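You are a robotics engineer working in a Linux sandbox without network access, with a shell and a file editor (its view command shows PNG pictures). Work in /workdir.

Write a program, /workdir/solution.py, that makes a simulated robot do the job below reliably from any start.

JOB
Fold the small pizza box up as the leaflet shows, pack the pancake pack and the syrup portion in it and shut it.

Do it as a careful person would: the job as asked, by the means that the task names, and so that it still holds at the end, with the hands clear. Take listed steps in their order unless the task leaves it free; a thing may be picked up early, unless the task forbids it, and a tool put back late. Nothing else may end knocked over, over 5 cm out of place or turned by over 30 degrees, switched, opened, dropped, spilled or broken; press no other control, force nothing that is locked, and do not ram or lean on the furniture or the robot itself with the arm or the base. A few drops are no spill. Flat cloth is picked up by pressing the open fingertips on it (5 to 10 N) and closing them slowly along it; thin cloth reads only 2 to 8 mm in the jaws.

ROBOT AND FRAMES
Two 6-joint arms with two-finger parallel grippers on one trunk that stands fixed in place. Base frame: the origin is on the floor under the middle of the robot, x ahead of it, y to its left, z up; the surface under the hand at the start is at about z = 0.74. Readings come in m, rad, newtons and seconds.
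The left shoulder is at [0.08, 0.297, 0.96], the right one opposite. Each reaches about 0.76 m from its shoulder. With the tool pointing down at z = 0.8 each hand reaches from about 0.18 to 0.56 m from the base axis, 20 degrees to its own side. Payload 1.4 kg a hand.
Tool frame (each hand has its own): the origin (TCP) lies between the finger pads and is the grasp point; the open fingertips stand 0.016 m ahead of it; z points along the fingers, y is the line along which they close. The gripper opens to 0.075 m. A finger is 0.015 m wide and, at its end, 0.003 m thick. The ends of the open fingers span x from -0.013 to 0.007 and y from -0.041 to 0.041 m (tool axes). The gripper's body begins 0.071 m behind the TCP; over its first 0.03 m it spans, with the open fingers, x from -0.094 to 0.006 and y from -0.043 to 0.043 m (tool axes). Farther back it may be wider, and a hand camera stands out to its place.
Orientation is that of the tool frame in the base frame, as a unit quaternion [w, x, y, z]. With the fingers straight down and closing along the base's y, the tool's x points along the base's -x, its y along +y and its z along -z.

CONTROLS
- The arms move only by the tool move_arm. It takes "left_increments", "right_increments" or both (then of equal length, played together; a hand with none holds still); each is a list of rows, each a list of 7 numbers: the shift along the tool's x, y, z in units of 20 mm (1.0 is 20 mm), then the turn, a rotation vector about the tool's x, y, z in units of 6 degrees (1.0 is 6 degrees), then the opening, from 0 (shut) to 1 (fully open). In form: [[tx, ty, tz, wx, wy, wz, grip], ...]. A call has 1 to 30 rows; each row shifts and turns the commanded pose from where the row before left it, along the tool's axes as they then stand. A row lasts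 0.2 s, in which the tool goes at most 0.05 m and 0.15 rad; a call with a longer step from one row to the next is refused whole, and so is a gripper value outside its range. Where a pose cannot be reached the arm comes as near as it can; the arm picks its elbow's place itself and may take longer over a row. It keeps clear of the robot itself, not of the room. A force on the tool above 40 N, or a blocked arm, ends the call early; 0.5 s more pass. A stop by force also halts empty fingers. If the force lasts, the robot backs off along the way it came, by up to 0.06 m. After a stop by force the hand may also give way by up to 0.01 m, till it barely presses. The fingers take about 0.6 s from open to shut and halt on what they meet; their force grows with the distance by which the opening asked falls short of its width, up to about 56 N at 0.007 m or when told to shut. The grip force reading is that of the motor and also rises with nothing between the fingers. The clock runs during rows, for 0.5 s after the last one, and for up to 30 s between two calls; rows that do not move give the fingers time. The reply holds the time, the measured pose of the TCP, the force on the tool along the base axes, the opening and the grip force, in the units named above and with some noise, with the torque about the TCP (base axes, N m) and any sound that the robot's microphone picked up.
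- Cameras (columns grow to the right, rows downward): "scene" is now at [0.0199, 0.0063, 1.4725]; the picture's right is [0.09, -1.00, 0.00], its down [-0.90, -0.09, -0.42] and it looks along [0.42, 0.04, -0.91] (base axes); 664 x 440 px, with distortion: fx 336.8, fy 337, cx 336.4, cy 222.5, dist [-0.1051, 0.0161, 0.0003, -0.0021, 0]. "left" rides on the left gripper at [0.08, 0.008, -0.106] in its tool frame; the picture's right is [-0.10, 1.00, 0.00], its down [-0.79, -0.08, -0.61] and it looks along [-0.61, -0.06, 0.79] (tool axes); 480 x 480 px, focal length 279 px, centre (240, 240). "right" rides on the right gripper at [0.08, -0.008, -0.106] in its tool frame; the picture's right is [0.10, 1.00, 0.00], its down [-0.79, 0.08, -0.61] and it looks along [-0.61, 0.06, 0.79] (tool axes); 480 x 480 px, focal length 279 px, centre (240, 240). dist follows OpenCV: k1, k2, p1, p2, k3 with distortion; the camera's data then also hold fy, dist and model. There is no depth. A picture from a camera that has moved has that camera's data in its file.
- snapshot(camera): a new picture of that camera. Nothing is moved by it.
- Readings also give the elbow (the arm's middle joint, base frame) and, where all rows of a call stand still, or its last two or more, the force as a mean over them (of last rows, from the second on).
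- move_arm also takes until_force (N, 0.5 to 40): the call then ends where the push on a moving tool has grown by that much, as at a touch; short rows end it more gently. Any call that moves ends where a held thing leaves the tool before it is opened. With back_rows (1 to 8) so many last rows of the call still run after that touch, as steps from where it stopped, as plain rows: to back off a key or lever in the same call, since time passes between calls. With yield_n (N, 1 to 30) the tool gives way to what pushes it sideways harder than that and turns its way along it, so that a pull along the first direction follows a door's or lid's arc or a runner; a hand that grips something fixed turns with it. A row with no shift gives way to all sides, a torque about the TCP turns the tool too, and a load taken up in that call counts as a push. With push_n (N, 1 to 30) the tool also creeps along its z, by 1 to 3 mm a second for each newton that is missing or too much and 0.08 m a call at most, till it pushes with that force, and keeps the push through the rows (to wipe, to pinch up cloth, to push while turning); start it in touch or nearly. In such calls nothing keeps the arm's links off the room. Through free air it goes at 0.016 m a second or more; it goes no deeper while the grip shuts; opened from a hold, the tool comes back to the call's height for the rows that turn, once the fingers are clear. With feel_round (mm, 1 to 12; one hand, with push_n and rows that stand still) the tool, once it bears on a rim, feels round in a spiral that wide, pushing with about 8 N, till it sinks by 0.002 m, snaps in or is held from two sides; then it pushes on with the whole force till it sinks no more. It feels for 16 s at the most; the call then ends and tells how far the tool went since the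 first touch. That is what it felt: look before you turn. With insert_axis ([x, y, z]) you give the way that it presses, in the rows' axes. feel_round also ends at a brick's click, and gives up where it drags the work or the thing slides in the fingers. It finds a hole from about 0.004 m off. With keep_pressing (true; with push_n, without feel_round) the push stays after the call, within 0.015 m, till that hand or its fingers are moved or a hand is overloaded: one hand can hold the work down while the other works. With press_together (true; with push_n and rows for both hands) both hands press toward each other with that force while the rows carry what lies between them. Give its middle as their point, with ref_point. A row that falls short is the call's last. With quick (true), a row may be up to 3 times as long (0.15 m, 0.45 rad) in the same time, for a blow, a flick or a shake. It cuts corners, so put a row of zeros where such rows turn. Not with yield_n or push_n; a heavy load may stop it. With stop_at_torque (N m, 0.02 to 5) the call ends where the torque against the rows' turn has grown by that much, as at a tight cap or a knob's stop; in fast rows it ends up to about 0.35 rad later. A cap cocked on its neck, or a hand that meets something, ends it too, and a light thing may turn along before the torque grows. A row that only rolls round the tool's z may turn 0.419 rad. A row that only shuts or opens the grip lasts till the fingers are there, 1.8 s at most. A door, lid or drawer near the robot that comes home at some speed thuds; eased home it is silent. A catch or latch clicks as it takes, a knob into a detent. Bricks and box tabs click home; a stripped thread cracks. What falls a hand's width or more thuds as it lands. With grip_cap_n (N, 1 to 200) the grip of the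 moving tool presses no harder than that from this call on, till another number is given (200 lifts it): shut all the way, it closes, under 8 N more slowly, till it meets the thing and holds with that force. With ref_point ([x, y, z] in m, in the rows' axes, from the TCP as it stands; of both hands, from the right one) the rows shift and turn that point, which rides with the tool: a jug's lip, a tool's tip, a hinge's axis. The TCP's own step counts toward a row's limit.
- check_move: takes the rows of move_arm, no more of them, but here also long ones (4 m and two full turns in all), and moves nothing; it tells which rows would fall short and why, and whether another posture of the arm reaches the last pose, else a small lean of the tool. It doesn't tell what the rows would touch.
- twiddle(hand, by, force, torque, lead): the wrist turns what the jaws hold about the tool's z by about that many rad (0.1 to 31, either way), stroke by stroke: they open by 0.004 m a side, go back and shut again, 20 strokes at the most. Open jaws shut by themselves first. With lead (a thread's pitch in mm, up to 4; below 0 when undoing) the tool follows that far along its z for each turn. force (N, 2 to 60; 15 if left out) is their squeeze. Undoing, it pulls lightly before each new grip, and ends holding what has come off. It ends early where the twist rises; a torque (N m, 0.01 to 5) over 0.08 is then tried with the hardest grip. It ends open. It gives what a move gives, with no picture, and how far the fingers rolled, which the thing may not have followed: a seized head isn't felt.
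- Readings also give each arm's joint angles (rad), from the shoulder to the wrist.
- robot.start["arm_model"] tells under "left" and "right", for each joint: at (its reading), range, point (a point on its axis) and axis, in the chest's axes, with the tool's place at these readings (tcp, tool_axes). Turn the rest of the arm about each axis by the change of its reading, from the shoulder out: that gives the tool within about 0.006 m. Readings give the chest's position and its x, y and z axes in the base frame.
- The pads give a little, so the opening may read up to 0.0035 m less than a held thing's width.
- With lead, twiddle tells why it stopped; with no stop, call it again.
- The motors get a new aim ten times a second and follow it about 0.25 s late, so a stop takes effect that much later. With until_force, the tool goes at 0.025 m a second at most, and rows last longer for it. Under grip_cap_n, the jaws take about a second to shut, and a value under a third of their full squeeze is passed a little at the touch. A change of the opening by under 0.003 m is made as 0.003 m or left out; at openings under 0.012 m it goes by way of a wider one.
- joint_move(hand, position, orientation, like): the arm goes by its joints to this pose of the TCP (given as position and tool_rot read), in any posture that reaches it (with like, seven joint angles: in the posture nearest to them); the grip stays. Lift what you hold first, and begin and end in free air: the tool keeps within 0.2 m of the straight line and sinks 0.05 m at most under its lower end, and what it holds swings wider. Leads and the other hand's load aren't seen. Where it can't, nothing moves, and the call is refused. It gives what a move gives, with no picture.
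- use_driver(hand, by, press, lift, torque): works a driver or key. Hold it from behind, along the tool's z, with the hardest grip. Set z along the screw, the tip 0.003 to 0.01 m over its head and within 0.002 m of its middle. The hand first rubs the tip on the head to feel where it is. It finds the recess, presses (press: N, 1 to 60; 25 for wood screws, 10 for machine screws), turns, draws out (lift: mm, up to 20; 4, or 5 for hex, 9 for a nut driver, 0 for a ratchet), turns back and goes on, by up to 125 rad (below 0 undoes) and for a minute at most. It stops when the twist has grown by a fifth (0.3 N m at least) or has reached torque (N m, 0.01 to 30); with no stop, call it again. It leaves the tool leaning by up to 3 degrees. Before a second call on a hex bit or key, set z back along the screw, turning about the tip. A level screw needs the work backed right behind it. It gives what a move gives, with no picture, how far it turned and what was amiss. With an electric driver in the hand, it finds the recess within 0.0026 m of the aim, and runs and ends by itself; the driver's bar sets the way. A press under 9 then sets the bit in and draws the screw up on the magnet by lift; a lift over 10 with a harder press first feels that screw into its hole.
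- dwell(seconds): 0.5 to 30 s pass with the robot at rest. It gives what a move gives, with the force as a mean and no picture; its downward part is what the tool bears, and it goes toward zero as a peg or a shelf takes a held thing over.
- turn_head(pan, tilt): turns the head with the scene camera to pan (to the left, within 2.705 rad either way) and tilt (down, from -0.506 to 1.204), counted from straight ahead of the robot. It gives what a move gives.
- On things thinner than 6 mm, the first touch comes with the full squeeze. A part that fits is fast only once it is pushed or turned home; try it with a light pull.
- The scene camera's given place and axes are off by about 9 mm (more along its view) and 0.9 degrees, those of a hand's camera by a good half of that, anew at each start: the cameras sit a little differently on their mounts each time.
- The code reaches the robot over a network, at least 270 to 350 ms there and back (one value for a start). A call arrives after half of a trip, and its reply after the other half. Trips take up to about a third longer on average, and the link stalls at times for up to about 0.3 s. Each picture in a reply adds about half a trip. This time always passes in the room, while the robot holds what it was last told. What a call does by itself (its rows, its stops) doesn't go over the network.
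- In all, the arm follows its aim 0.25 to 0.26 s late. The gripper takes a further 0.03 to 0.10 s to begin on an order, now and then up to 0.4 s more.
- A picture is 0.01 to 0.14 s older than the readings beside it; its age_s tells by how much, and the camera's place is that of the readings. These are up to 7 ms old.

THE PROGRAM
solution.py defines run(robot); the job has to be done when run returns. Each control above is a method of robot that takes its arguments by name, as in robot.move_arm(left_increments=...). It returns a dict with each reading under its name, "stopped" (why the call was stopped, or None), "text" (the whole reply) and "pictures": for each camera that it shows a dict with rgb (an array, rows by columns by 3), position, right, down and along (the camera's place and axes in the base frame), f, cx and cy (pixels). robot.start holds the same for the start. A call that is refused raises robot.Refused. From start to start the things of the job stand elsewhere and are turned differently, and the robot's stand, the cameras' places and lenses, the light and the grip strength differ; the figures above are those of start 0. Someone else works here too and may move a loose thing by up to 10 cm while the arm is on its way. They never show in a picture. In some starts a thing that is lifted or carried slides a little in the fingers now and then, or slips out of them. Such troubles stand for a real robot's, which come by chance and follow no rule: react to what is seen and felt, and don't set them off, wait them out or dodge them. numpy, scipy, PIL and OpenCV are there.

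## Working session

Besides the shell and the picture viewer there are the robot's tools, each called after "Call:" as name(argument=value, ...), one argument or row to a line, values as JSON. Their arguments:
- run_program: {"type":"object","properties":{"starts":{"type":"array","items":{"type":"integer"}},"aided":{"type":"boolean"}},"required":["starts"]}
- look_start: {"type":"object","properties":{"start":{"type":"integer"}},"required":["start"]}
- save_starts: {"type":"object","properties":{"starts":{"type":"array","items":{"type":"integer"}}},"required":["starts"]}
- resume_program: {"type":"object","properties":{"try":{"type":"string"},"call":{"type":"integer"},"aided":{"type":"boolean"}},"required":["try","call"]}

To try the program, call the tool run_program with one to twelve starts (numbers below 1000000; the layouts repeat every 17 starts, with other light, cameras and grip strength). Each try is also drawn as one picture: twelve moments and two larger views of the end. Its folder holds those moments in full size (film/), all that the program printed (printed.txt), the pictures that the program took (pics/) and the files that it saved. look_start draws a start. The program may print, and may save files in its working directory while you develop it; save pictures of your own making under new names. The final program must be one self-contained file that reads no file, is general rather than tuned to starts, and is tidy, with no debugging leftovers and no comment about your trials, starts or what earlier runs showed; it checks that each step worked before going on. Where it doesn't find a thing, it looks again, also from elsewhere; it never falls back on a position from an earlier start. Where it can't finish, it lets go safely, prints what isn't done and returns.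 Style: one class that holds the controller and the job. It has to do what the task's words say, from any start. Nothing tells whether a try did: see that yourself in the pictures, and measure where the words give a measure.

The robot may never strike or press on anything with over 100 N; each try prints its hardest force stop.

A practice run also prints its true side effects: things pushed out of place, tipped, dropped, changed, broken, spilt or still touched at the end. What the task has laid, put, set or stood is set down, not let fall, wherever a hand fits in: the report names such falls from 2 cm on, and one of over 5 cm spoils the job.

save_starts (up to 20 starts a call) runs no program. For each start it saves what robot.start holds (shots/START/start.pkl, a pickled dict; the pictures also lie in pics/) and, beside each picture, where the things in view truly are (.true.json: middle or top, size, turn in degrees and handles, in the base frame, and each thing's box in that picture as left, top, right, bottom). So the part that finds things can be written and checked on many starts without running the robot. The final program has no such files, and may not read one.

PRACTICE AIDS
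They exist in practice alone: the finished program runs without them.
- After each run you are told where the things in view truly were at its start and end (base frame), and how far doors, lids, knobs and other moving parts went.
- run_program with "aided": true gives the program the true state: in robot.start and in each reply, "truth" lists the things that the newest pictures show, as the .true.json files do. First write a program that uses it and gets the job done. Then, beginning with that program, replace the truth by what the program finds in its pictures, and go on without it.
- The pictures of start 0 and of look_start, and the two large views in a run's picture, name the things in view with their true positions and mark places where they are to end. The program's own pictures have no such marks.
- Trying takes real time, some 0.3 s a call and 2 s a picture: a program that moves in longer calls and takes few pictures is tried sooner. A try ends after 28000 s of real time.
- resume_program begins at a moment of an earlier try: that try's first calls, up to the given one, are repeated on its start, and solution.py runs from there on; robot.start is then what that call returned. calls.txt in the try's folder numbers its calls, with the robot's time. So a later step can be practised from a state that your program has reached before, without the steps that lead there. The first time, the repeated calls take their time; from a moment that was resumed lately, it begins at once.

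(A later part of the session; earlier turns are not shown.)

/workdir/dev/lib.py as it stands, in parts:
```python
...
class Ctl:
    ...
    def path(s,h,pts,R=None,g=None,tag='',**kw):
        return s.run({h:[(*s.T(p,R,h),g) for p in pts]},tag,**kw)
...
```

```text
truly, at the end (base frame, m): small pizza box wall top middle [0.448, 0.158, 0.793], turned to 88.2 degrees (shut 90.0, open 0.0); small pizza box front wall middle [0.449, 0.161, 0.767], turned to 89.5 degrees (shut 90.0, open 0.0); small pizza box inner wall middle [0.447, 0.155, 0.768], turned to 92.3 degrees (shut 90.0, open 0.0); small pizza box lid flap middle [0.445, 0.151, 0.772], turned to 86.4 degrees (shut 90.0, open 0.0); small pizza box right side middle [0.344, 0.105, 0.767], turned to 89.2 degrees (shut 90.0, open 0.0); small pizza box right lid wing middle [0.346, 0.1, 0.773], turned to 87.8 degrees (shut 90.0, open 0.0); small pizza box lid middle [0.419, 0.073, 0.793], turned to 92.1 degrees (shut 90.0, open 0.0)
truly, parts that move: small pizza box lid flap turns from 90 (shut) to 0 (open) degrees: 0 at the start, -25.7 to 116.7 on the way, 86.4 at the end; small pizza box right lid wing turns from 90 (shut) to 0 (open) degrees: 0 at the start, 0 to 120.6 on the way, 87.8 at the end; small pizza box lid turns from 90 (shut) to 0 (open) degrees: 0 at the start, -2 to 92.1 on the way, 92.1 at the end; small pizza box right front ear turns from 90 (shut) to 0 (open) degrees: -0 at the start, -3.7 to 113.7 on the way, 89.6 at the end; small pizza box inner wall turns from 90 (shut) to 0 (open) degrees: -0 at the start, -0 to 110.1 on the way, 92.3 at the end; small pizza box wall top turns from 90 (shut) to 0 (open) degrees: -0 at the start, -0.2 to 94.5 on the way, 88.2 at the end;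 small pizza box left lid wing turns from 90 (shut) to 0 (open) degrees: 0 at the start, -0.3 to 113.1 on the way, 87.8 at the end; small pizza box front wall turns from 90 (shut) to 0 (open) degrees: -0 at the start, -1 to 90.5 on the way, 89.5 at the end
The box is folded, packed and shut.

start 128: the program ran to its end; ended at 1221 s after 487 calls; force stops 2, the hardest at 40 N; side effects: none; picture: runs/145_start128/film.png
truly, at the start (base frame, m): small pizza box middle [0.468, 0.086, 0.741], turned 145.0 degrees; pancake pack middle [0.577, 0.355, 0.751], turned 29.0 degrees; small pizza box inside top [0.467, 0.085, 0.743], turned 145.0 degrees; syrup portion middle [0.444, -0.308, 0.749], turned 153.0 degrees; small pizza box right side middle [0.381, 0.148, 0.741], turned to -0.0 degrees (shut 90.0, open 0.0); small pizza box right front ear middle [0.445, 0.24, 0.741], turned to -0.0 degrees (shut 90.0, open 0.0); small pizza box right back ear middle [0.317, 0.056, 0.741], turned to 0.0 degrees (shut 90.0, open 0.0); small pizza box front wall middle [0.533, 0.178, 0.741], turned to -0.0 degrees (shut 90.0, open 0.0); small pizza box back wall middle [0.404, -0.006, 0.741], turned to -0.0 degrees (shut 90.0, open 0.0); small pizza box right lid wing middle [0.261, -0.041, 0.741], turned to 0.0 degrees (shut 90.0, open 0.0); small pizza box wall top middle [0.549, 0.202, 0.741], turned to -0.0 degrees (shut 90.0, open 0.0); small pizza box lid middle [0.343, -0.093, 0.741], turned to -0.0 degrees (shut 90.0, open 0.0); small pizza box lid flap middle [0.284, -0.177, 0.741], turned to 0.0 degrees (shut 90.0, open 0.0); small pizza box inner wall middle [0.566, 0.225, 0.741], turned to -0.0 degrees (shut 90.0, open 0.0); small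 pizza box left side middle [0.556, 0.025, 0.741], turned to -0.0 degrees (shut 90.0, open 0.0); small pizza box left lid wing middle [0.42, -0.152, 0.741], turned to 0.0 degrees (shut 90.0, open 0.0)
truly, at the end (base frame, m): small pizza box inside top [0.472, 0.103, 0.743], turned 156.0 degrees; small pizza box right side middle [0.398, 0.138, 0.767], turned to 89.3 degrees (shut 90.0, open 0.0); small pizza box right lid wing middle [0.401, 0.133, 0.773], turned to 87.8 degrees (shut 90.0, open 0.0); small pizza box wall top middle [0.507, 0.18, 0.793], turned to 88.2 degrees (shut 90.0, open 0.0); small pizza box front wall middle [0.509, 0.184, 0.767], turned to 89.5 degrees (shut 90.0, open 0.0); small pizza box lid flap middle [0.504, 0.173, 0.771], turned to 86.1 degrees (shut 90.0, open 0.0); small pizza box inner wall middle [0.506, 0.178, 0.768], turned to 92.3 degrees (shut 90.0, open 0.0); small pizza box lid middle [0.47, 0.098, 0.792], turned to 92.3 degrees (shut 90.0, open 0.0)
truly, parts that move: small pizza box right side turns from 90 (shut) to 0 (open) degrees: -0 at the start, -0 to 137.2 on the way, 89.3 at the end; small pizza box right front ear turns from 90 (shut) to 0 (open) degrees: -0 at the start, -2.7 to 95.9 on the way, 89.6 at the end; small pizza box right back ear turns from 90 (shut) to 0 (open) degrees: 0 at the start, -2.8 to 140.1 on the way, 89.2 at the end; small pizza box front wall turns from 90 (shut) to 0 (open) degrees: -0 at the start, -0.8 to 90.5 on the way, 89.5 at the end; small pizza box back wall turns from 90 (shut) to 0 (open) degrees: -0 at the start, -0.7 to 90.5 on the way, 87.7 at the end; small pizza box right lid wing turns from 90 (shut) to 0 (open) degrees: 0 at the start, -0.3 to 122.2 on the way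, 87.8 at the end; small pizza box wall top turns from 90 (shut) to 0 (open) degrees: -0 at the start, -0.3 to 91.4 on the way, 88.2 at the end; small pizza box lid turns from 90 (shut) to 0 (open) degrees: -0 at the start, -3 to 92.3 on the way, 92.3 at the end
While raising the back wall: a hand was stopped.
While raising the back wall: a hand was stopped.
The box is folded, packed and shut.

start 129: the program ran to its end; ended at 1252 s after 490 calls; force stops 0; side effects: none; picture: runs/145_start129/film.png
truly, at the start (base frame, m): small pizza box middle [0.443, 0.169, 0.741], turned 154.0 degrees; pancake pack middle [0.477, 0.473, 0.751], turned 40.0 degrees; small pizza box inside top [0.442, 0.168, 0.743], turned 154.0 degrees; syrup portion middle [0.381, -0.21, 0.749], turned 176.0 degrees; small pizza box right lid wing middle [0.259, 0.01, 0.741], turned to 0.0 degrees (shut 90.0, open 0.0); small pizza box lid middle [0.348, -0.028, 0.741], turned to 0.0 degrees (shut 90.0, open 0.0); small pizza box lid flap middle [0.304, -0.121, 0.741], turned to 0.0 degrees (shut 90.0, open 0.0); small pizza box right back ear middle [0.298, 0.115, 0.741], turned to 0.0 degrees (shut 90.0, open 0.0); small pizza box back wall middle [0.394, 0.068, 0.741], turned to -0.0 degrees (shut 90.0, open 0.0); small pizza box left lid wing middle [0.434, -0.073, 0.741], turned to 0.0 degrees (shut 90.0, open 0.0); small pizza box left back ear middle [0.491, 0.022, 0.741], turned to 0.0 degrees (shut 90.0, open 0.0); small pizza box right side middle [0.346, 0.216, 0.741], turned to -0.0 degrees (shut 90.0, open 0.0); small pizza box left side middle [0.539, 0.123, 0.741], turned to -0.0 degrees (shut 90.0, open 0.0); small pizza box right front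 ear middle [0.395, 0.317, 0.741], turned to -0.0 degrees (shut 90.0, open 0.0); small pizza box front wall middle [0.491, 0.271, 0.741], turned to -0.0 degrees (shut 90.0, open 0.0); small pizza box wall top middle [0.504, 0.297, 0.741], turned to -0.0 degrees (shut 90.0, open 0.0)
truly, at the end (base frame, m): small pizza box middle [0.364, 0.164, 0.741], turned 174.0 degrees; small pizza box wall top middle [0.373, 0.247, 0.793], turned to 81.7 degrees (shut 90.0, open 0.0); small pizza box front wall middle [0.373, 0.25, 0.767], turned to 89.6 degrees (shut 90.0, open 0.0); small pizza box inner wall middle [0.372, 0.243, 0.768], turned to 98.7 degrees (shut 90.0, open 0.0); small pizza box lid flap middle [0.372, 0.239, 0.772], turned to 86.0 degrees (shut 90.0, open 0.0); small pizza box right lid wing middle [0.286, 0.168, 0.773], turned to 87.8 degrees (shut 90.0, open 0.0); small pizza box right side middle [0.282, 0.173, 0.767], turned to 89.2 degrees (shut 90.0, open 0.0); small pizza box lid middle [0.363, 0.157, 0.793], turned to 92.3 degrees (shut 90.0, open 0.0); small pizza box left side middle [0.445, 0.155, 0.767], turned to 89.2 degrees (shut 90.0, open 0.0); small pizza box back wall middle [0.354, 0.076, 0.767], turned to 87.5 degrees (shut 90.0, open 0.0)
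truly, parts that move: small pizza box right lid wing turns from 90 (shut) to 0 (open) degrees: 0 at the start, -0.1 to 120.8 on the way, 87.8 at the end; small pizza box lid turns from 90 (shut) to 0 (open) degrees: 0 at the start, -1.9 to 92.3 on the way, 92.3 at the end; small pizza box lid flap turns from 90 (shut) to 0 (open) degrees: 0 at the start, -3.8 to 101.6 on the way, 86 at the end; small pizza box right back ear turns from 90 (shut) to 0 (open) degrees: 0 at the start, -3.5 to 143.5 on the way, 89.2 at the end; small pizza box back wall turns from 90 (shut) to 0 (open) degrees: -0 at the start, -1 to 90.5 on the way, 87.5 at the end; small pizza box left lid wing turns from 90 (shut) to 0 (open) degrees: 0 at the start, 0 to 119.9 on the way, 87.8 at the end; small pizza box left back ear turns from 90 (shut) to 0 (open) degrees: 0 at the start, -3.7 to 144.6 on the way, 89.5 at the end; small pizza box right side turns from 90 (shut) to 0 (open) degrees: -0 at the start, -0 to 138 on the way, 89.2 at the end
The box is folded, packed and shut.

start 130: the program ran to its end; ended at 1070 s after 427 calls; force stops 0; side effects: none; picture: runs/145_start130/film.png
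truly, at the start (base frame, m): small pizza box middle [0.362, -0.01, 0.741], turned 14.0 degrees; pancake pack middle [0.491, 0.346, 0.751], turned 150.0 degrees; small pizza box inside top [0.361, -0.008, 0.743], turned 14.0 degrees; syrup portion middle [0.427, -0.378, 0.749], turned 17.0 degrees; small pizza box back wall middle [0.334, 0.099, 0.741], turned to -0.0 degrees (shut 90.0, open 0.0); small pizza box lid middle [0.307, 0.202, 0.741], turned to 0.0 degrees (shut 90.0, open 0.0); small pizza box left back ear middle [0.23, 0.072, 0.741], turned to 0.0 degrees (shut 90.0, open 0.0); small pizza box left front ear middle [0.286, -0.145, 0.741], turned to -0.0 degrees (shut 90.0, open 0.0); small pizza box right back ear middle [0.438, 0.125, 0.741], turned to 0.0 degrees (shut 90.0, open 0.0); small pizza box left lid wing middle [0.213, 0.182, 0.741], turned to 0.0 degrees (shut 90.0, open 0.0); small pizza box front wall middle [0.39, -0.119, 0.741], turned to -0.0 degrees (shut 90.0, open 0.0); small pizza box wall top middle [0.397, -0.147, 0.741], turned to -0.0 degrees (shut 90.0, open 0.0); small pizza box right lid wing middle [0.4, 0.23, 0.741], turned to 0.0 degrees (shut 90.0, open 0.0); small pizza box inner wall middle [0.404, -0.174, 0.741], turned to -0.0 degrees (shut 90.0, open 0.0); small pizza box left side middle [0.258, -0.037, 0.741], turned to -0.0 degrees (shut 90.0, open 0.0); small pizza box right side middle [0.465, 0.017, 0.741], turned to -0.0 degrees (shut 90.0, open 0.0)
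truly, at the end (base frame, m): small pizza box middle [0.374, -0.107, 0.741], turned 14.0 degrees; small pizza box wall top middle [0.395, -0.188, 0.793], turned to 84.7 degrees (shut 90.0, open 0.0); small pizza box front wall middle [0.396, -0.191, 0.767], turned to 89.5 degrees (shut 90.0, open 0.0); small pizza box inner wall middle [0.394, -0.185, 0.768], turned to 95.8 degrees (shut 90.0, open 0.0); small pizza box left side middle [0.295, -0.128, 0.767], turned to 89.2 degrees (shut 90.0, open 0.0); small pizza box left lid wing middle [0.298, -0.123, 0.773], turned to 87.8 degrees (shut 90.0, open 0.0); small pizza box lid middle [0.373, -0.101, 0.793], turned to 92.0 degrees (shut 90.0, open 0.0); small pizza box right side middle [0.454, -0.087, 0.767], turned to 89.2 degrees (shut 90.0, open 0.0)
truly, parts that move: small pizza box back wall turns from 90 (shut) to 0 (open) degrees: -0 at the start, -1.4 to 90.5 on the way, 87.9 at the end; small pizza box lid turns from 90 (shut) to 0 (open) degrees: 0 at the start, -2.5 to 92 on the way, 92 at the end; small pizza box left back ear turns from 90 (shut) to 0 (open) degrees: 0 at the start, -2.9 to 144.6 on the way, 89.1 at the end; small pizza box left front ear turns from 90 (shut) to 0 (open) degrees: -0 at the start, -2.8 to 113.7 on the way, 89.6 at the end; small pizza box right back ear turns from 90 (shut) to 0 (open) degrees: 0 at the start, -2.9 to 145.1 on the way, 89.5 at the end; small pizza box left lid wing turns from 90 (shut) to 0 (open) degrees: 0 at the start, 0 to 120.4 on the way, 87.8 at the end; small pizza box front wall turns from 90 (shut) to 0 (open) degrees: -0 at the start, -1 to 90.5 on the way, 89.5 at the end; small pizza box wall top turns from 90 (shut) to 0 (open) degrees: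 -0 at the start, -0.2 to 87.1 on the way, 84.7 at the end
The box is folded, packed and shut.

start 133: the program ran to its end; ended at 1283 s after 504 calls; force stops 1, the hardest at 40 N; side effects: none; picture: runs/145_start133/film.png
truly, at the start (base frame, m): small pizza box middle [0.474, 0.093, 0.741], turned 173.0 degrees; pancake pack middle [0.472, 0.487, 0.751], turned -125.0 degrees; small pizza box inside top [0.474, 0.091, 0.743], turned 173.0 degrees; syrup portion middle [0.507, -0.298, 0.749], turned 35.0 degrees; small pizza box lid flap middle [0.433, -0.226, 0.741], turned to 0.0 degrees (shut 90.0, open 0.0); small pizza box right lid wing middle [0.35, -0.116, 0.741], turned to 0.0 degrees (shut 90.0, open 0.0); small pizza box lid middle [0.446, -0.125, 0.741], turned to 0.0 degrees (shut 90.0, open 0.0); small pizza box left lid wing middle [0.542, -0.14, 0.741], turned to 0.0 degrees (shut 90.0, open 0.0); small pizza box right front ear middle [0.382, 0.218, 0.741], turned to -0.0 degrees (shut 90.0, open 0.0)
truly, at the end (base frame, m): small pizza box middle [0.42, 0.14, 0.741], turned 166.0 degrees; small pizza box right front ear middle [0.389, 0.234, 0.767], turned to 89.6 degrees (shut 90.0, open 0.0); small pizza box wall top middle [0.44, 0.221, 0.793], turned to 83.8 degrees (shut 90.0, open 0.0); small pizza box front wall middle [0.441, 0.225, 0.767], turned to 89.5 degrees (shut 90.0, open 0.0); small pizza box lid flap middle [0.439, 0.214, 0.772], turned to 86.9 degrees (shut 90.0, open 0.0); small pizza box inner wall middle [0.44, 0.218, 0.768], turned to 96.6 degrees (shut 90.0, open 0.0); small pizza box right side middle [0.341, 0.16, 0.767], turned to 89.2 degrees (shut 90.0, open 0.0);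 small pizza box right lid wing middle [0.344, 0.156, 0.773], turned to 87.8 degrees (shut 90.0, open 0.0); small pizza box lid middle [0.418, 0.134, 0.793], turned to 91.7 degrees (shut 90.0, open 0.0); small pizza box left side middle [0.499, 0.12, 0.767], turned to 89.2 degrees (shut 90.0, open 0.0); small pizza box back wall middle [0.399, 0.056, 0.767], turned to 88.3 degrees (shut 90.0, open 0.0)
truly, parts that move: small pizza box lid flap turns from 90 (shut) to 0 (open) degrees: 0 at the start, -24.5 to 113.9 on the way, 86.9 at the end; small pizza box right lid wing turns from 90 (shut) to 0 (open) degrees: 0 at the start, 0 to 121.4 on the way, 87.8 at the end; small pizza box lid turns from 90 (shut) to 0 (open) degrees: 0 at the start, -2.6 to 91.7 on the way, 91.7 at the end; small pizza box left lid wing turns from 90 (shut) to 0 (open) degrees: 0 at the start, -0.2 to 115.2 on the way, 87.8 at the end; small pizza box right front ear turns from 90 (shut) to 0 (open) degrees: -0 at the start, -4 to 95.6 on the way, 89.6 at the end; small pizza box inner wall turns from 90 (shut) to 0 (open) degrees: -0 at the start, -0 to 114 on the way, 96.6 at the end; small pizza box wall top turns from 90 (shut) to 0 (open) degrees: -0 at the start, -0.2 to 84.5 on the way, 83.8 at the end; small pizza box front wall turns from 90 (shut) to 0 (open) degrees: -0 at the start, -0.4 to 90.5 on the way, 89.5 at the end
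While raising the back wall: a hand was stopped.
While packing the syrup portion: the syrup portion is not in the jaws.
The box is folded, packed and shut.

start 135: the program ran to its end; ended at 1135 s after 438 calls; force stops 0; side effects: none; picture: runs/145_start135/film.png
truly, at the start (base frame, m): small pizza box middle [0.512, 0.012, 0.741], turned 151.0 degrees; pancake pack middle [0.557, 0.365, 0.751], turned 176.0 degrees; small pizza box inside top [0.511, 0.01, 0.743], turned 151.0 degrees; syrup portion middle [0.565, -0.329, 0.749], turned -49.0 degrees; small pizza box right front ear middle [0.472, 0.162, 0.741], turned to -0.0 degrees (shut 90.0, open 0.0); small pizza box right side middle [0.418, 0.063, 0.741], turned to -0.0 degrees (shut 90.0, open 0.0); small pizza box right lid wing middle [0.32, -0.137, 0.741], turned to 0.0 degrees (shut 90.0, open 0.0); small pizza box right back ear middle [0.364, -0.035, 0.741], turned to 0.0 degrees (shut 90.0, open 0.0); small pizza box lid middle [0.406, -0.181, 0.741], turned to 0.0 degrees (shut 90.0, open 0.0); small pizza box lid flap middle [0.357, -0.27, 0.741], turned to 0.0 degrees (shut 90.0, open 0.0); small pizza box back wall middle [0.458, -0.087, 0.741], turned to -0.0 degrees (shut 90.0, open 0.0); small pizza box front wall middle [0.566, 0.11, 0.741], turned to -0.0 degrees (shut 90.0, open 0.0); small pizza box wall top middle [0.58, 0.135, 0.741], turned to -0.0 degrees (shut 90.0, open 0.0); small pizza box inner wall middle [0.594, 0.16, 0.741], turned to -0.0 degrees (shut 90.0, open 0.0); small pizza box left lid wing middle [0.49, -0.23, 0.741], turned to 0.0 degrees (shut 90.0, open 0.0); small pizza box left back ear middle [0.552, -0.138, 0.741], turned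 to 0.0 degrees (shut 90.0, open 0.0)
truly, at the end (base frame, m): small pizza box middle [0.448, 0.035, 0.741], turned 154.0 degrees; small pizza box wall top middle [0.484, 0.11, 0.793], turned to 85.7 degrees (shut 90.0, open 0.0); small pizza box right side middle [0.374, 0.07, 0.767], turned to 89.3 degrees (shut 90.0, open 0.0); small pizza box right lid wing middle [0.376, 0.065, 0.773], turned to 87.8 degrees (shut 90.0, open 0.0); small pizza box front wall middle [0.486, 0.113, 0.767], turned to 89.5 degrees (shut 90.0, open 0.0); small pizza box inner wall middle [0.483, 0.107, 0.768], turned to 94.8 degrees (shut 90.0, open 0.0); small pizza box lid flap middle [0.481, 0.103, 0.771], turned to 86.0 degrees (shut 90.0, open 0.0)
truly, parts that move: small pizza box right front ear turns from 90 (shut) to 0 (open) degrees: -0 at the start, -2.7 to 96.1 on the way, 89.6 at the end; small pizza box right side turns from 90 (shut) to 0 (open) degrees: -0 at the start, -0 to 137.2 on the way, 89.3 at the end; small pizza box right lid wing turns from 90 (shut) to 0 (open) degrees: 0 at the start, 0 to 121.3 on the way, 87.8 at the end; small pizza box right back ear turns from 90 (shut) to 0 (open) degrees: 0 at the start, -2.7 to 140.2 on the way, 89.2 at the end; small pizza box lid turns from 90 (shut) to 0 (open) degrees: 0 at the start, -2.3 to 92.4 on the way, 92.4 at the end; small pizza box lid flap turns from 90 (shut) to 0 (open) degrees: 0 at the start, -24.2 to 109.9 on the way, 86 at the end; small pizza box back wall turns from 90 (shut) to 0 (open) degrees: -0 at the start, -1.7 to 90.5 on the way, 87.6 at the end; small pizza box front wall turns from 90 (shut) to 0 (open) degrees: -0 at the start, -0.3 to 90.5 on the way, 89.5 at the end
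The box is folded, packed and shut.
```

```bash
cd /workdir; ls runs/145_start120 runs/145_start120/film; python3 - <<'E'
import cv2,glob,numpy as np,os
rows=[]
for s in (120,121,122,123,124,126,127,128,129,130,133,135):
    d='runs/145_start%d/'%s
    ps=sorted(glob.glob(d+'pics/*.png'))[3:]
    calls=[l.split() for l in open(d+'calls.txt')]
    sc=[p for p in ps if 'scene' in p]
    # the last scene picture with much card in view and the lid still lying open
    def card(p):
        im=cv2.imread(p).astype(float); m=((im[...,2]-im[...,0])/(im.sum(2)+1)>0.13)[150:300,180:520]; ys,xs=np.nonzero(m); return np.percentile(xs,98)-np.percentile(xs,2)
    w=[card(p) for p in sc[-45:]]
    k=max(i for i,x in enumerate(w) if x>135)
    a=cv2.imread(sc[-45:][max(k-1,0)])[120:320,170:500]
    f=sorted(glob.glob(d+'film/*.png')); b=cv2.imread(d+'film.png')[600:1000,0:640][60:330,110:530]
    a=cv2.resize(a,(495,300)); b=cv2.resize(b,(467,300)); cv2.putText(a,str(s),(5,22),0,.8,(0,255,255),2)
    rows.append(np.hstack([a,b]))
cv2.imwrite('tmp/end145.png',np.vstack([np.hstack(rows[i:i+2]) for i in range(0,12,2)]))
E
```

```text
runs/145_start120:
calls.txt
film
film.png
pics
printed.txt
solution.py

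runs/145_start120/film:
00_0s.png
01_217s.png
02_479s.png
03_763s.png
04_879s.png
05_985s.png
06_1048s.png
07_1097s.png
08_1134s.png
09_1215s.png
10_1262s.png
11_1301s.png
```

View /workdir/tmp/end145.png

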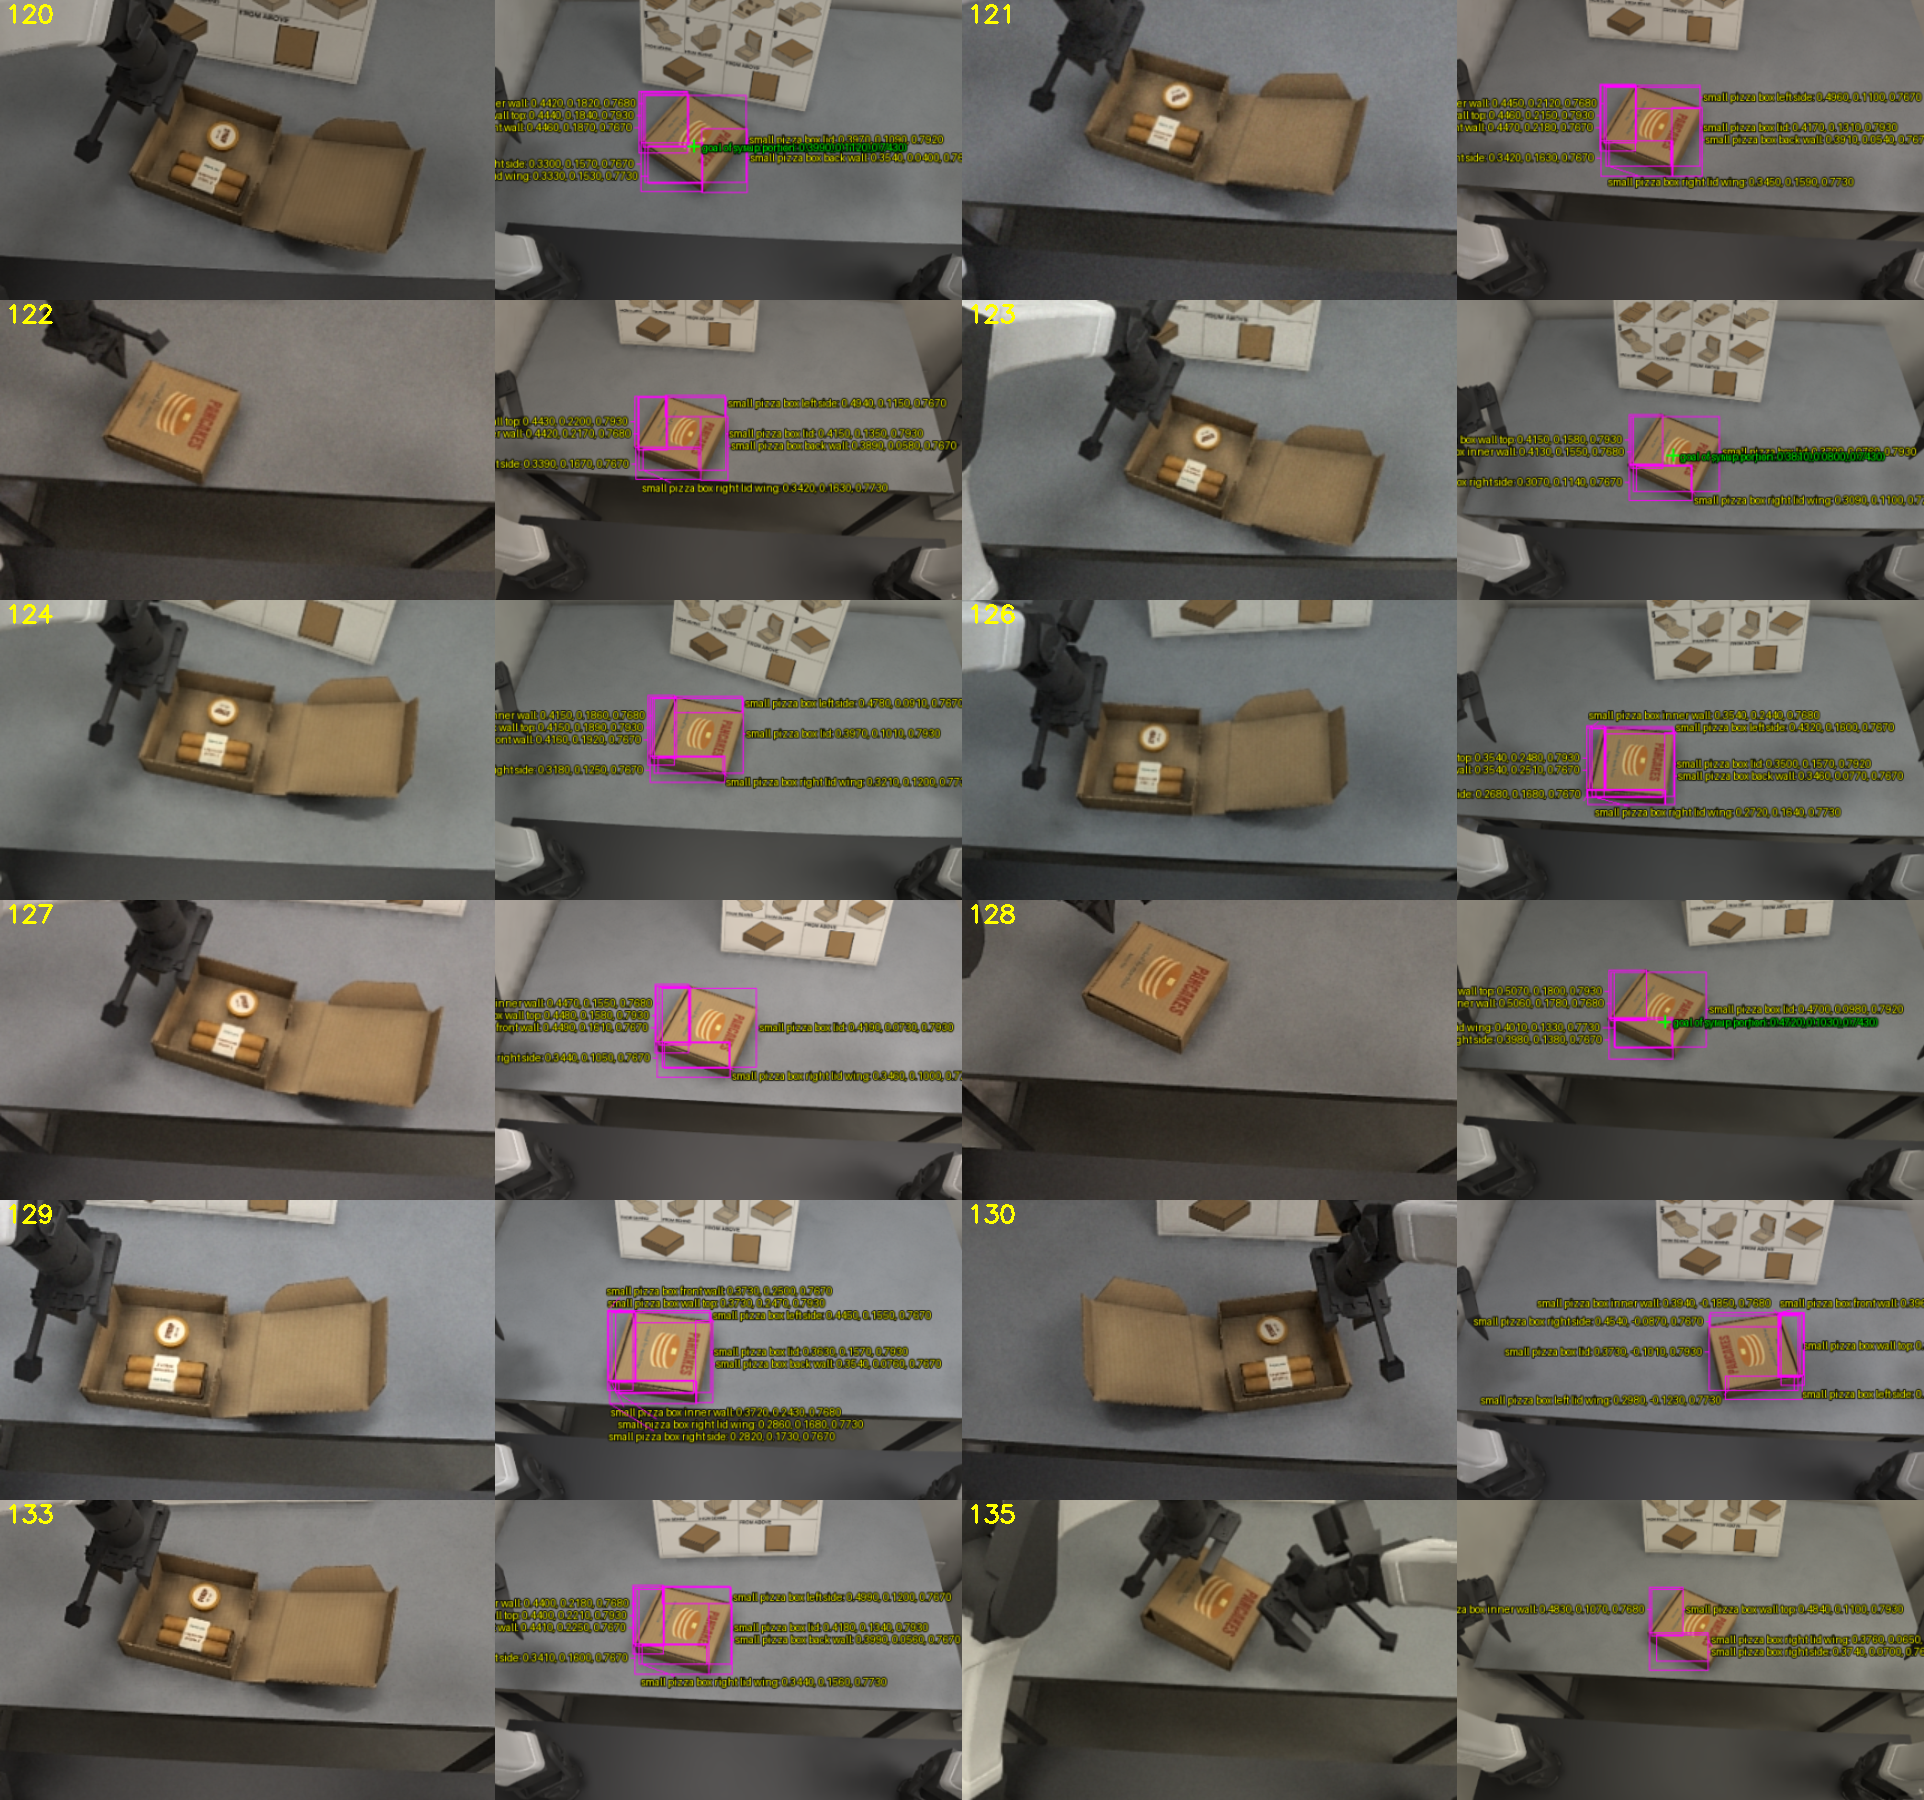

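```bash
cd /workdir && python3 - <<'E'
import cv2,glob,numpy as np,os
rows=[]
for s in (122,128,135):
    sc=sorted(glob.glob('runs/145_start%d/pics/*scene.png'%s))
    rows.append(np.hstack([cv2.putText(cv2.imread(p)[120:320,170:500].copy(),'%d %s'%(s,os.path.basename(p)[:3]),(5,18),0,.6,(0,255,255),2) for p in sc[-24:-12:2]]))
cv2.imwrite('tmp/end145.png',np.vstack(rows))
E
for s in 126 128 133; do echo == $s; grep -n "joint_move" runs/145_start$s/calls.txt; done; sed -n 219,289p d2/g_job.py; sed -n 158,236p d2/c_ways.py
```

```text
== 126
284:284 741.3 s joint_move
287:287 747.4 s joint_move
== 128
277:277 706.5 s joint_move
288:288 727.7 s joint_move
312:312 787.7 s joint_move
== 133
294:294 740.8 s joint_move
308:308 780.0 s joint_move
    def tray_hold(self):
        """The front hand's grip on the front wall: the one that it has, else a new one."""
        if self.tray:
            return Way(self.front, lambda _: [[self.tray], []], [(None,)])
        return Way(self.front, lambda pitch: [tray_grip(pitch)], product((15, 25, 5)))

    def grip_tray(self, work):
        """The front hand holds the tray from now on, where there is room for the other hand's work."""
        if not self.tray:
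            self.park(self.back)
            path, = self.approach(self.tray_hold())
            self.take(self.front, path, TRAY_GRIP)
            self.tray = dict(path[0], **path[1], width=0)
        self.place((work, self.tray_hold()))

    def free_tray(self):
        if self.tray:
            self.tray = None
            rise = (66 - self.tip(self.front)[2]) * Z
            self.move(self.front, [step(width=40, rows=3), step(by=rise), step(by=vec(0, -25, 25))])

    def back_ways(self):
        """The ways to lift the lid, to prise its flap up beforehand, and to keep the back ears in meanwhile."""
        def make(crease, R0):
            take, reach = clamp(crease, Y, 42.3, R0, np.clip(self.angle["FL"], 19, 55), 32)
            return take, *lift_lid(R0, reach + 8)

        spots = [(vec(0, 300.7, 0), down(180, pitch)) for pitch in (20, 28, 12)]
        lift = self.prising(self.back, ["FL"], Y, 42.3, spots)
        return Way(self.back, make, spots), lift, Way(self.front, tuck, product((32, 26, 38)))

    def lift_back(self):
        """One hand lifts the lid by its flap while the other keeps the back ears in and the tray down."""
        way, lift, ears = self.back_ways()
        if self.angle["FL"] < 18:
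            self.ready([lift, way])
            self.prise_up(lift, ["FL"], 18)
        self.place(([way], ears))
        self.park(self.front)
        take, rise, _ = self.approach(way)
        self.take(way.hand, take)
        self.angle.update(FL=54)
        self.move(ears.hand, self.approach(ears, self.rows(way.hand, rise))[0], tag="tuck")
        reach = np.linalg.norm((self.tip(way.hand) - vec(0, 300.7, 1.5))[1:])
        rise, leave = lift_lid(turn(X, 32) @ take[0]["R"], np.clip(reach, 15, 40))
        self.move(way.hand, rise, tag="first")
        self.move(way.hand, leave)
        self.move(ears.hand, UNTUCK)
        self.angle.update(RB=82, LB=82)
        self.see(BW=26, LID=5, FL=10)

    def shoving(self):
        return Way(self.back, lambda pitch: shove(pitch, self.angle["BW"], self.angle["LID"]), product((20, 28, 12)))

    def raise_back(self):
        """Pushes the back wall upright, so that the lid stays well off the table."""
        if self.angle["RW"] < 30 and self.slope(("BW", "LID")) < 16:
            self.lift_back()
        elif self.angle["BW"] < 8 or self.slope(("BW", "LID")) < 12:
            make = lambda pitch: lift_folded_lid(*self.lid_angles(), down(180, pitch))
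            self.work_lid(Way(self.back, make, product((20, 32, 44))), BW=26, LID=5, FL=35)
        if self.angle["BW"] < 8 or self.slope(("BW", "LID")) < 12:
            raise Mishap("the back wall stays down")
        way = self.shoving()
        self.grip_tray([way])
        push, ease = self.approach(way)
        self.move(self.front, [step(F=-6 * Z)])
        self.move(self.back, push, tag="shove")
        self.move(self.back, ease)
        self.see(BW=40, LID=self.angle["LID"])

def pinch_front(x, R):
    """The jaws slide down and squeeze the inner wall against the front wall."""
    return [step(vec(x, -82, 12), R, width=0, F=-2 * Z, rows=5), step(F=-3 * Z, rows=5)]


def tray_grip(pitch):
    """Takes the finished front wall between the jaws."""
    return [step(vec(0, -83, 80), down(180, pitch), width=40), step(vec(0, -83, 30), speed=15), step(width=0, rows=6)]


def tuck(pitch):
    """The open fingers push both back ears in and then hold the tray's floor down."""
    return [[step(vec(0, 130, 85), down(90, pitch), width=68), step(vec(0, 130, 18), speed=15),
             step(vec(0, 75, 14), F=-2 * Y, speed=10), step(vec(0, 73, 3), F=-1 * Y, speed=5), step(F=-14 * Z)]]


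UNTUCK = [step(rows=3), step(vec(0, 80, 25), speed=8), step(vec(0, 76, 70), speed=10), step(vec(0, 40, 110))]


def on_lid(wall, lid, s):
    """The point s along the lid, the way along it, and its inner face's normal."""
    up, inward = hinge(Y, wall + lid)
    return vec(0, 86.5, 1.5) + 51.1 * hinge(Y, wall)[0] + s * up, up, inward


def on_flap(wall, lid, flap, R0, reach=22, **more):
    """The fingertips on the flap, pointing at its crease."""
    return step(on_lid(wall, lid, 163.1)[0] + reach * hinge(Y, wall + lid + flap)[0], turn(X, wall + lid + flap - 90) @ R0, **more)


def swing_lid(R0, reach, *stops):
    """Takes the lid through some stops (back wall, lid, flap, pull) by the flap in the jaws, and lets go of it.

    The pull keeps the lid straight, so that the back wall's crease gives.
    """
    def held(wall, lid, flap, pull):
        _, up, inward = on_lid(wall, lid, 0)
        return on_flap(wall, lid, flap, R0, reach, F=pull * up + inward, rows=1)

    return ([held(*stop) for start, end in zip(stops, stops[1:]) for stop in between(start, end)],
            [step(width=40, rows=3), step(by=45 * hinge(Y, sum(stops[-1][:3]))[0])])


def lift_lid(R0, reach):
    """Bends the back wall's crease by lifting the flat lid, dwells at the top and comes back to where it will stay."""
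    up, top = [(0, 0, 58, 0), (12, 3, 35, 4), (35, 4, 10, 5)], [(72, 4, -5, 5)] * 6
    return swing_lid(R0, reach, *up, *top, (40, 4, 10, 1), (32, 4, 12, 0))


def take_flap(wall, lid, flap, R0):
    """Takes the flap by its tip."""
    width = np.interp(wall + lid, (0, 10), (28, 44))
    return [on_flap(wall, lid, flap, R0, 67, width=width), on_flap(wall, lid, flap, R0, speed=15), step(width=0, rows=4)]


def lift_folded_lid(wall, lid, flap, R0):
    """Lifts a lid whose wings and flap are folded already."""
    up, top = [(wall, lid, flap, 0), (12, 3, 40, 4), (35, 4, 25, 5)], [(72, 4, 15, 5)] * 2
    return take_flap(wall, lid, flap, R0), *swing_lid(R0, 22, *up, *top, (32, 4, 30, 0))


def bend_flap(wall, lid, start, R0, end):
    """Takes the flap by its tip and folds it, lowering the lid as the hand tilts."""
    fold = [on_flap(wall, lid, angle, R0, M=X * min(130, 5 * (angle - start)), rows=1) for angle in between(start, end)] + [step(M=130 * X, rows=3)]
    fold += [on_flap(low, lid, angle, R0, rows=1) for low, angle in between((wall, end), (wall - 5, 0.6 * end))]
    leave = [step(width=30, rows=3), on_flap(wall - 5, lid, 0.6 * end, R0, 67, speed=20)]
    return take_flap(wall, lid, start, R0), fold, leave


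def shove(pitch, wall, lid):
    """The shut fingers slide down the back of the lid and push the back wall upright."""
    def touch(wall, lid, s, tilt, push=0, speed=15):
        p, _, inward = on_lid(wall, lid, s)
        return step(p - 3 * inward, turn(X, tilt - 90) @ down(180, pitch), width=0, F=push * inward, speed=speed)

    s, low = np.interp(wall + lid, (45, 75), (145, 30)), max(0, 58 - wall - lid)
    first = touch(wall, lid, s, np.clip(wall + lid - 25, 18, 32), speed=10)
    push = [dict(first, p=first["p"] + vec(0, 30, -15 * s / 145)), first, touch(wall + 0.8 * low, lid + 0.2 * low, s, 22, 1),
            touch(wall + low + 2, lid, 15, 30, 1), touch(wall + low + 8, 0, -10, 34, 2), touch(90, 0, -10, 44, 5, 8)]
```

View /workdir/tmp/end145.png

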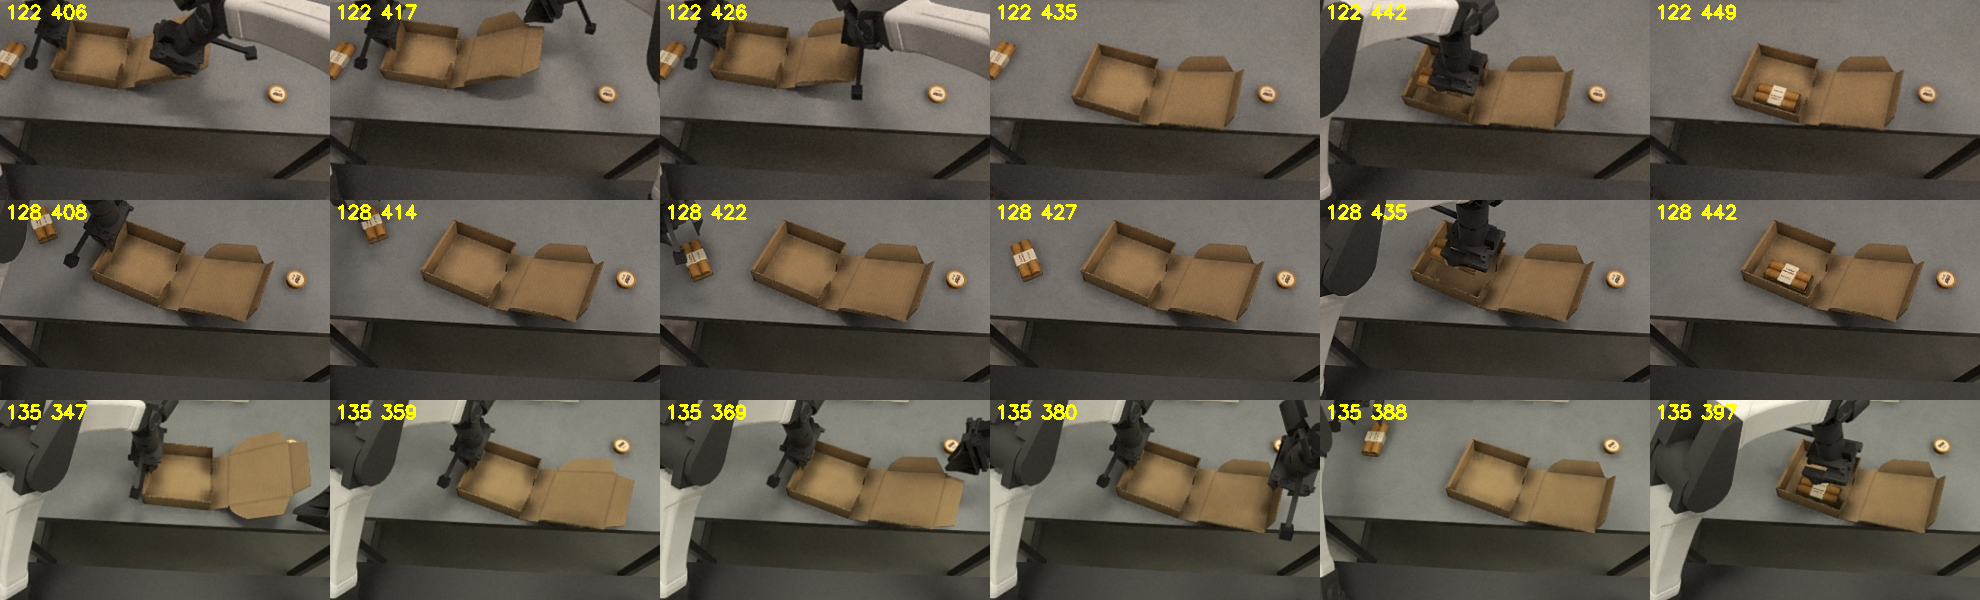

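```bash
cd /workdir && python3 - <<'E'
import cv2,glob,numpy as np,os
rows=[]
for s in (122,128,135):
    sc=sorted(glob.glob('runs/145_start%d/pics/*scene.png'%s))
    rows.append(np.hstack([cv2.putText(cv2.imread(p)[120:320,170:500].copy(),'%d %s'%(s,os.path.basename(p)[:3]),(5,18),0,.6,(0,255,255),2) for p in sc[-13:-7]]))
for s,c in ((128,277),(128,288),(133,294),(126,284)):
    ps=sorted(glob.glob('runs/145_start%d/pics/*.png'%s))[3:]; L=[l.split() for l in open('runs/145_start%d/calls.txt'%s)]
    cs=[int(l[0]) for l in L if 'snapshot' in l]; print(s,' '.join('%s:%s%s'%(l[0],l[1],l[3][0]) for l in L[c-14:c+2]))
    sel=[(n,p) for n,p in zip(cs,ps) if n<c][-6:]; r=[]
    for n,p in sel:
        im=cv2.imread(p); im=im[90:330,170:500] if 'scene' in p else cv2.resize(im,(330,330))[45:285]
        r.append(cv2.putText(im.copy(),'%d call %d %s'%(s,n,p.split('_')[-1][:-4]),(5,18),0,.6,(0,255,255),2))
    rows.append(np.hstack(r))
cv2.imwrite('tmp/end145.png',np.vstack(rows))
E
```

```text
128 264:678.4m 265:683.8m 266:686.3m 267:686.6s 268:687.1s 269:692.9m 270:693.2s 271:693.7s 272:698.8m 273:702.4m 274:702.8s 275:703.3s 276:705.5m 277:706.5j 278:710.2m 279:710.6s
128 275:703.3s 276:705.5m 277:706.5j 278:710.2m 279:710.6s 280:714.8m 281:715.1s 282:715.7s 283:720.0m 284:723.6m 285:724.0s 286:724.6s 287:726.6m 288:727.7j 289:731.3m 290:731.7s
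133 281:714.2m 282:717.3m 283:719.7m 284:720.1s 285:720.6s 286:727.3m 287:727.7s 288:728.2s 289:733.0m 290:736.5m 291:736.8s 292:737.4s 293:739.7m 294:740.8j 295:744.4m 296:744.8s
126 271:720.5m 272:720.8s 273:721.4s 274:721.9s 275:725.2m 276:726.9m 277:729.6m 278:731.2m 279:734.1m 280:736.9m 281:737.3s 282:737.8s 283:738.3s 284:741.3j 285:745.4m 286:746.4m
```

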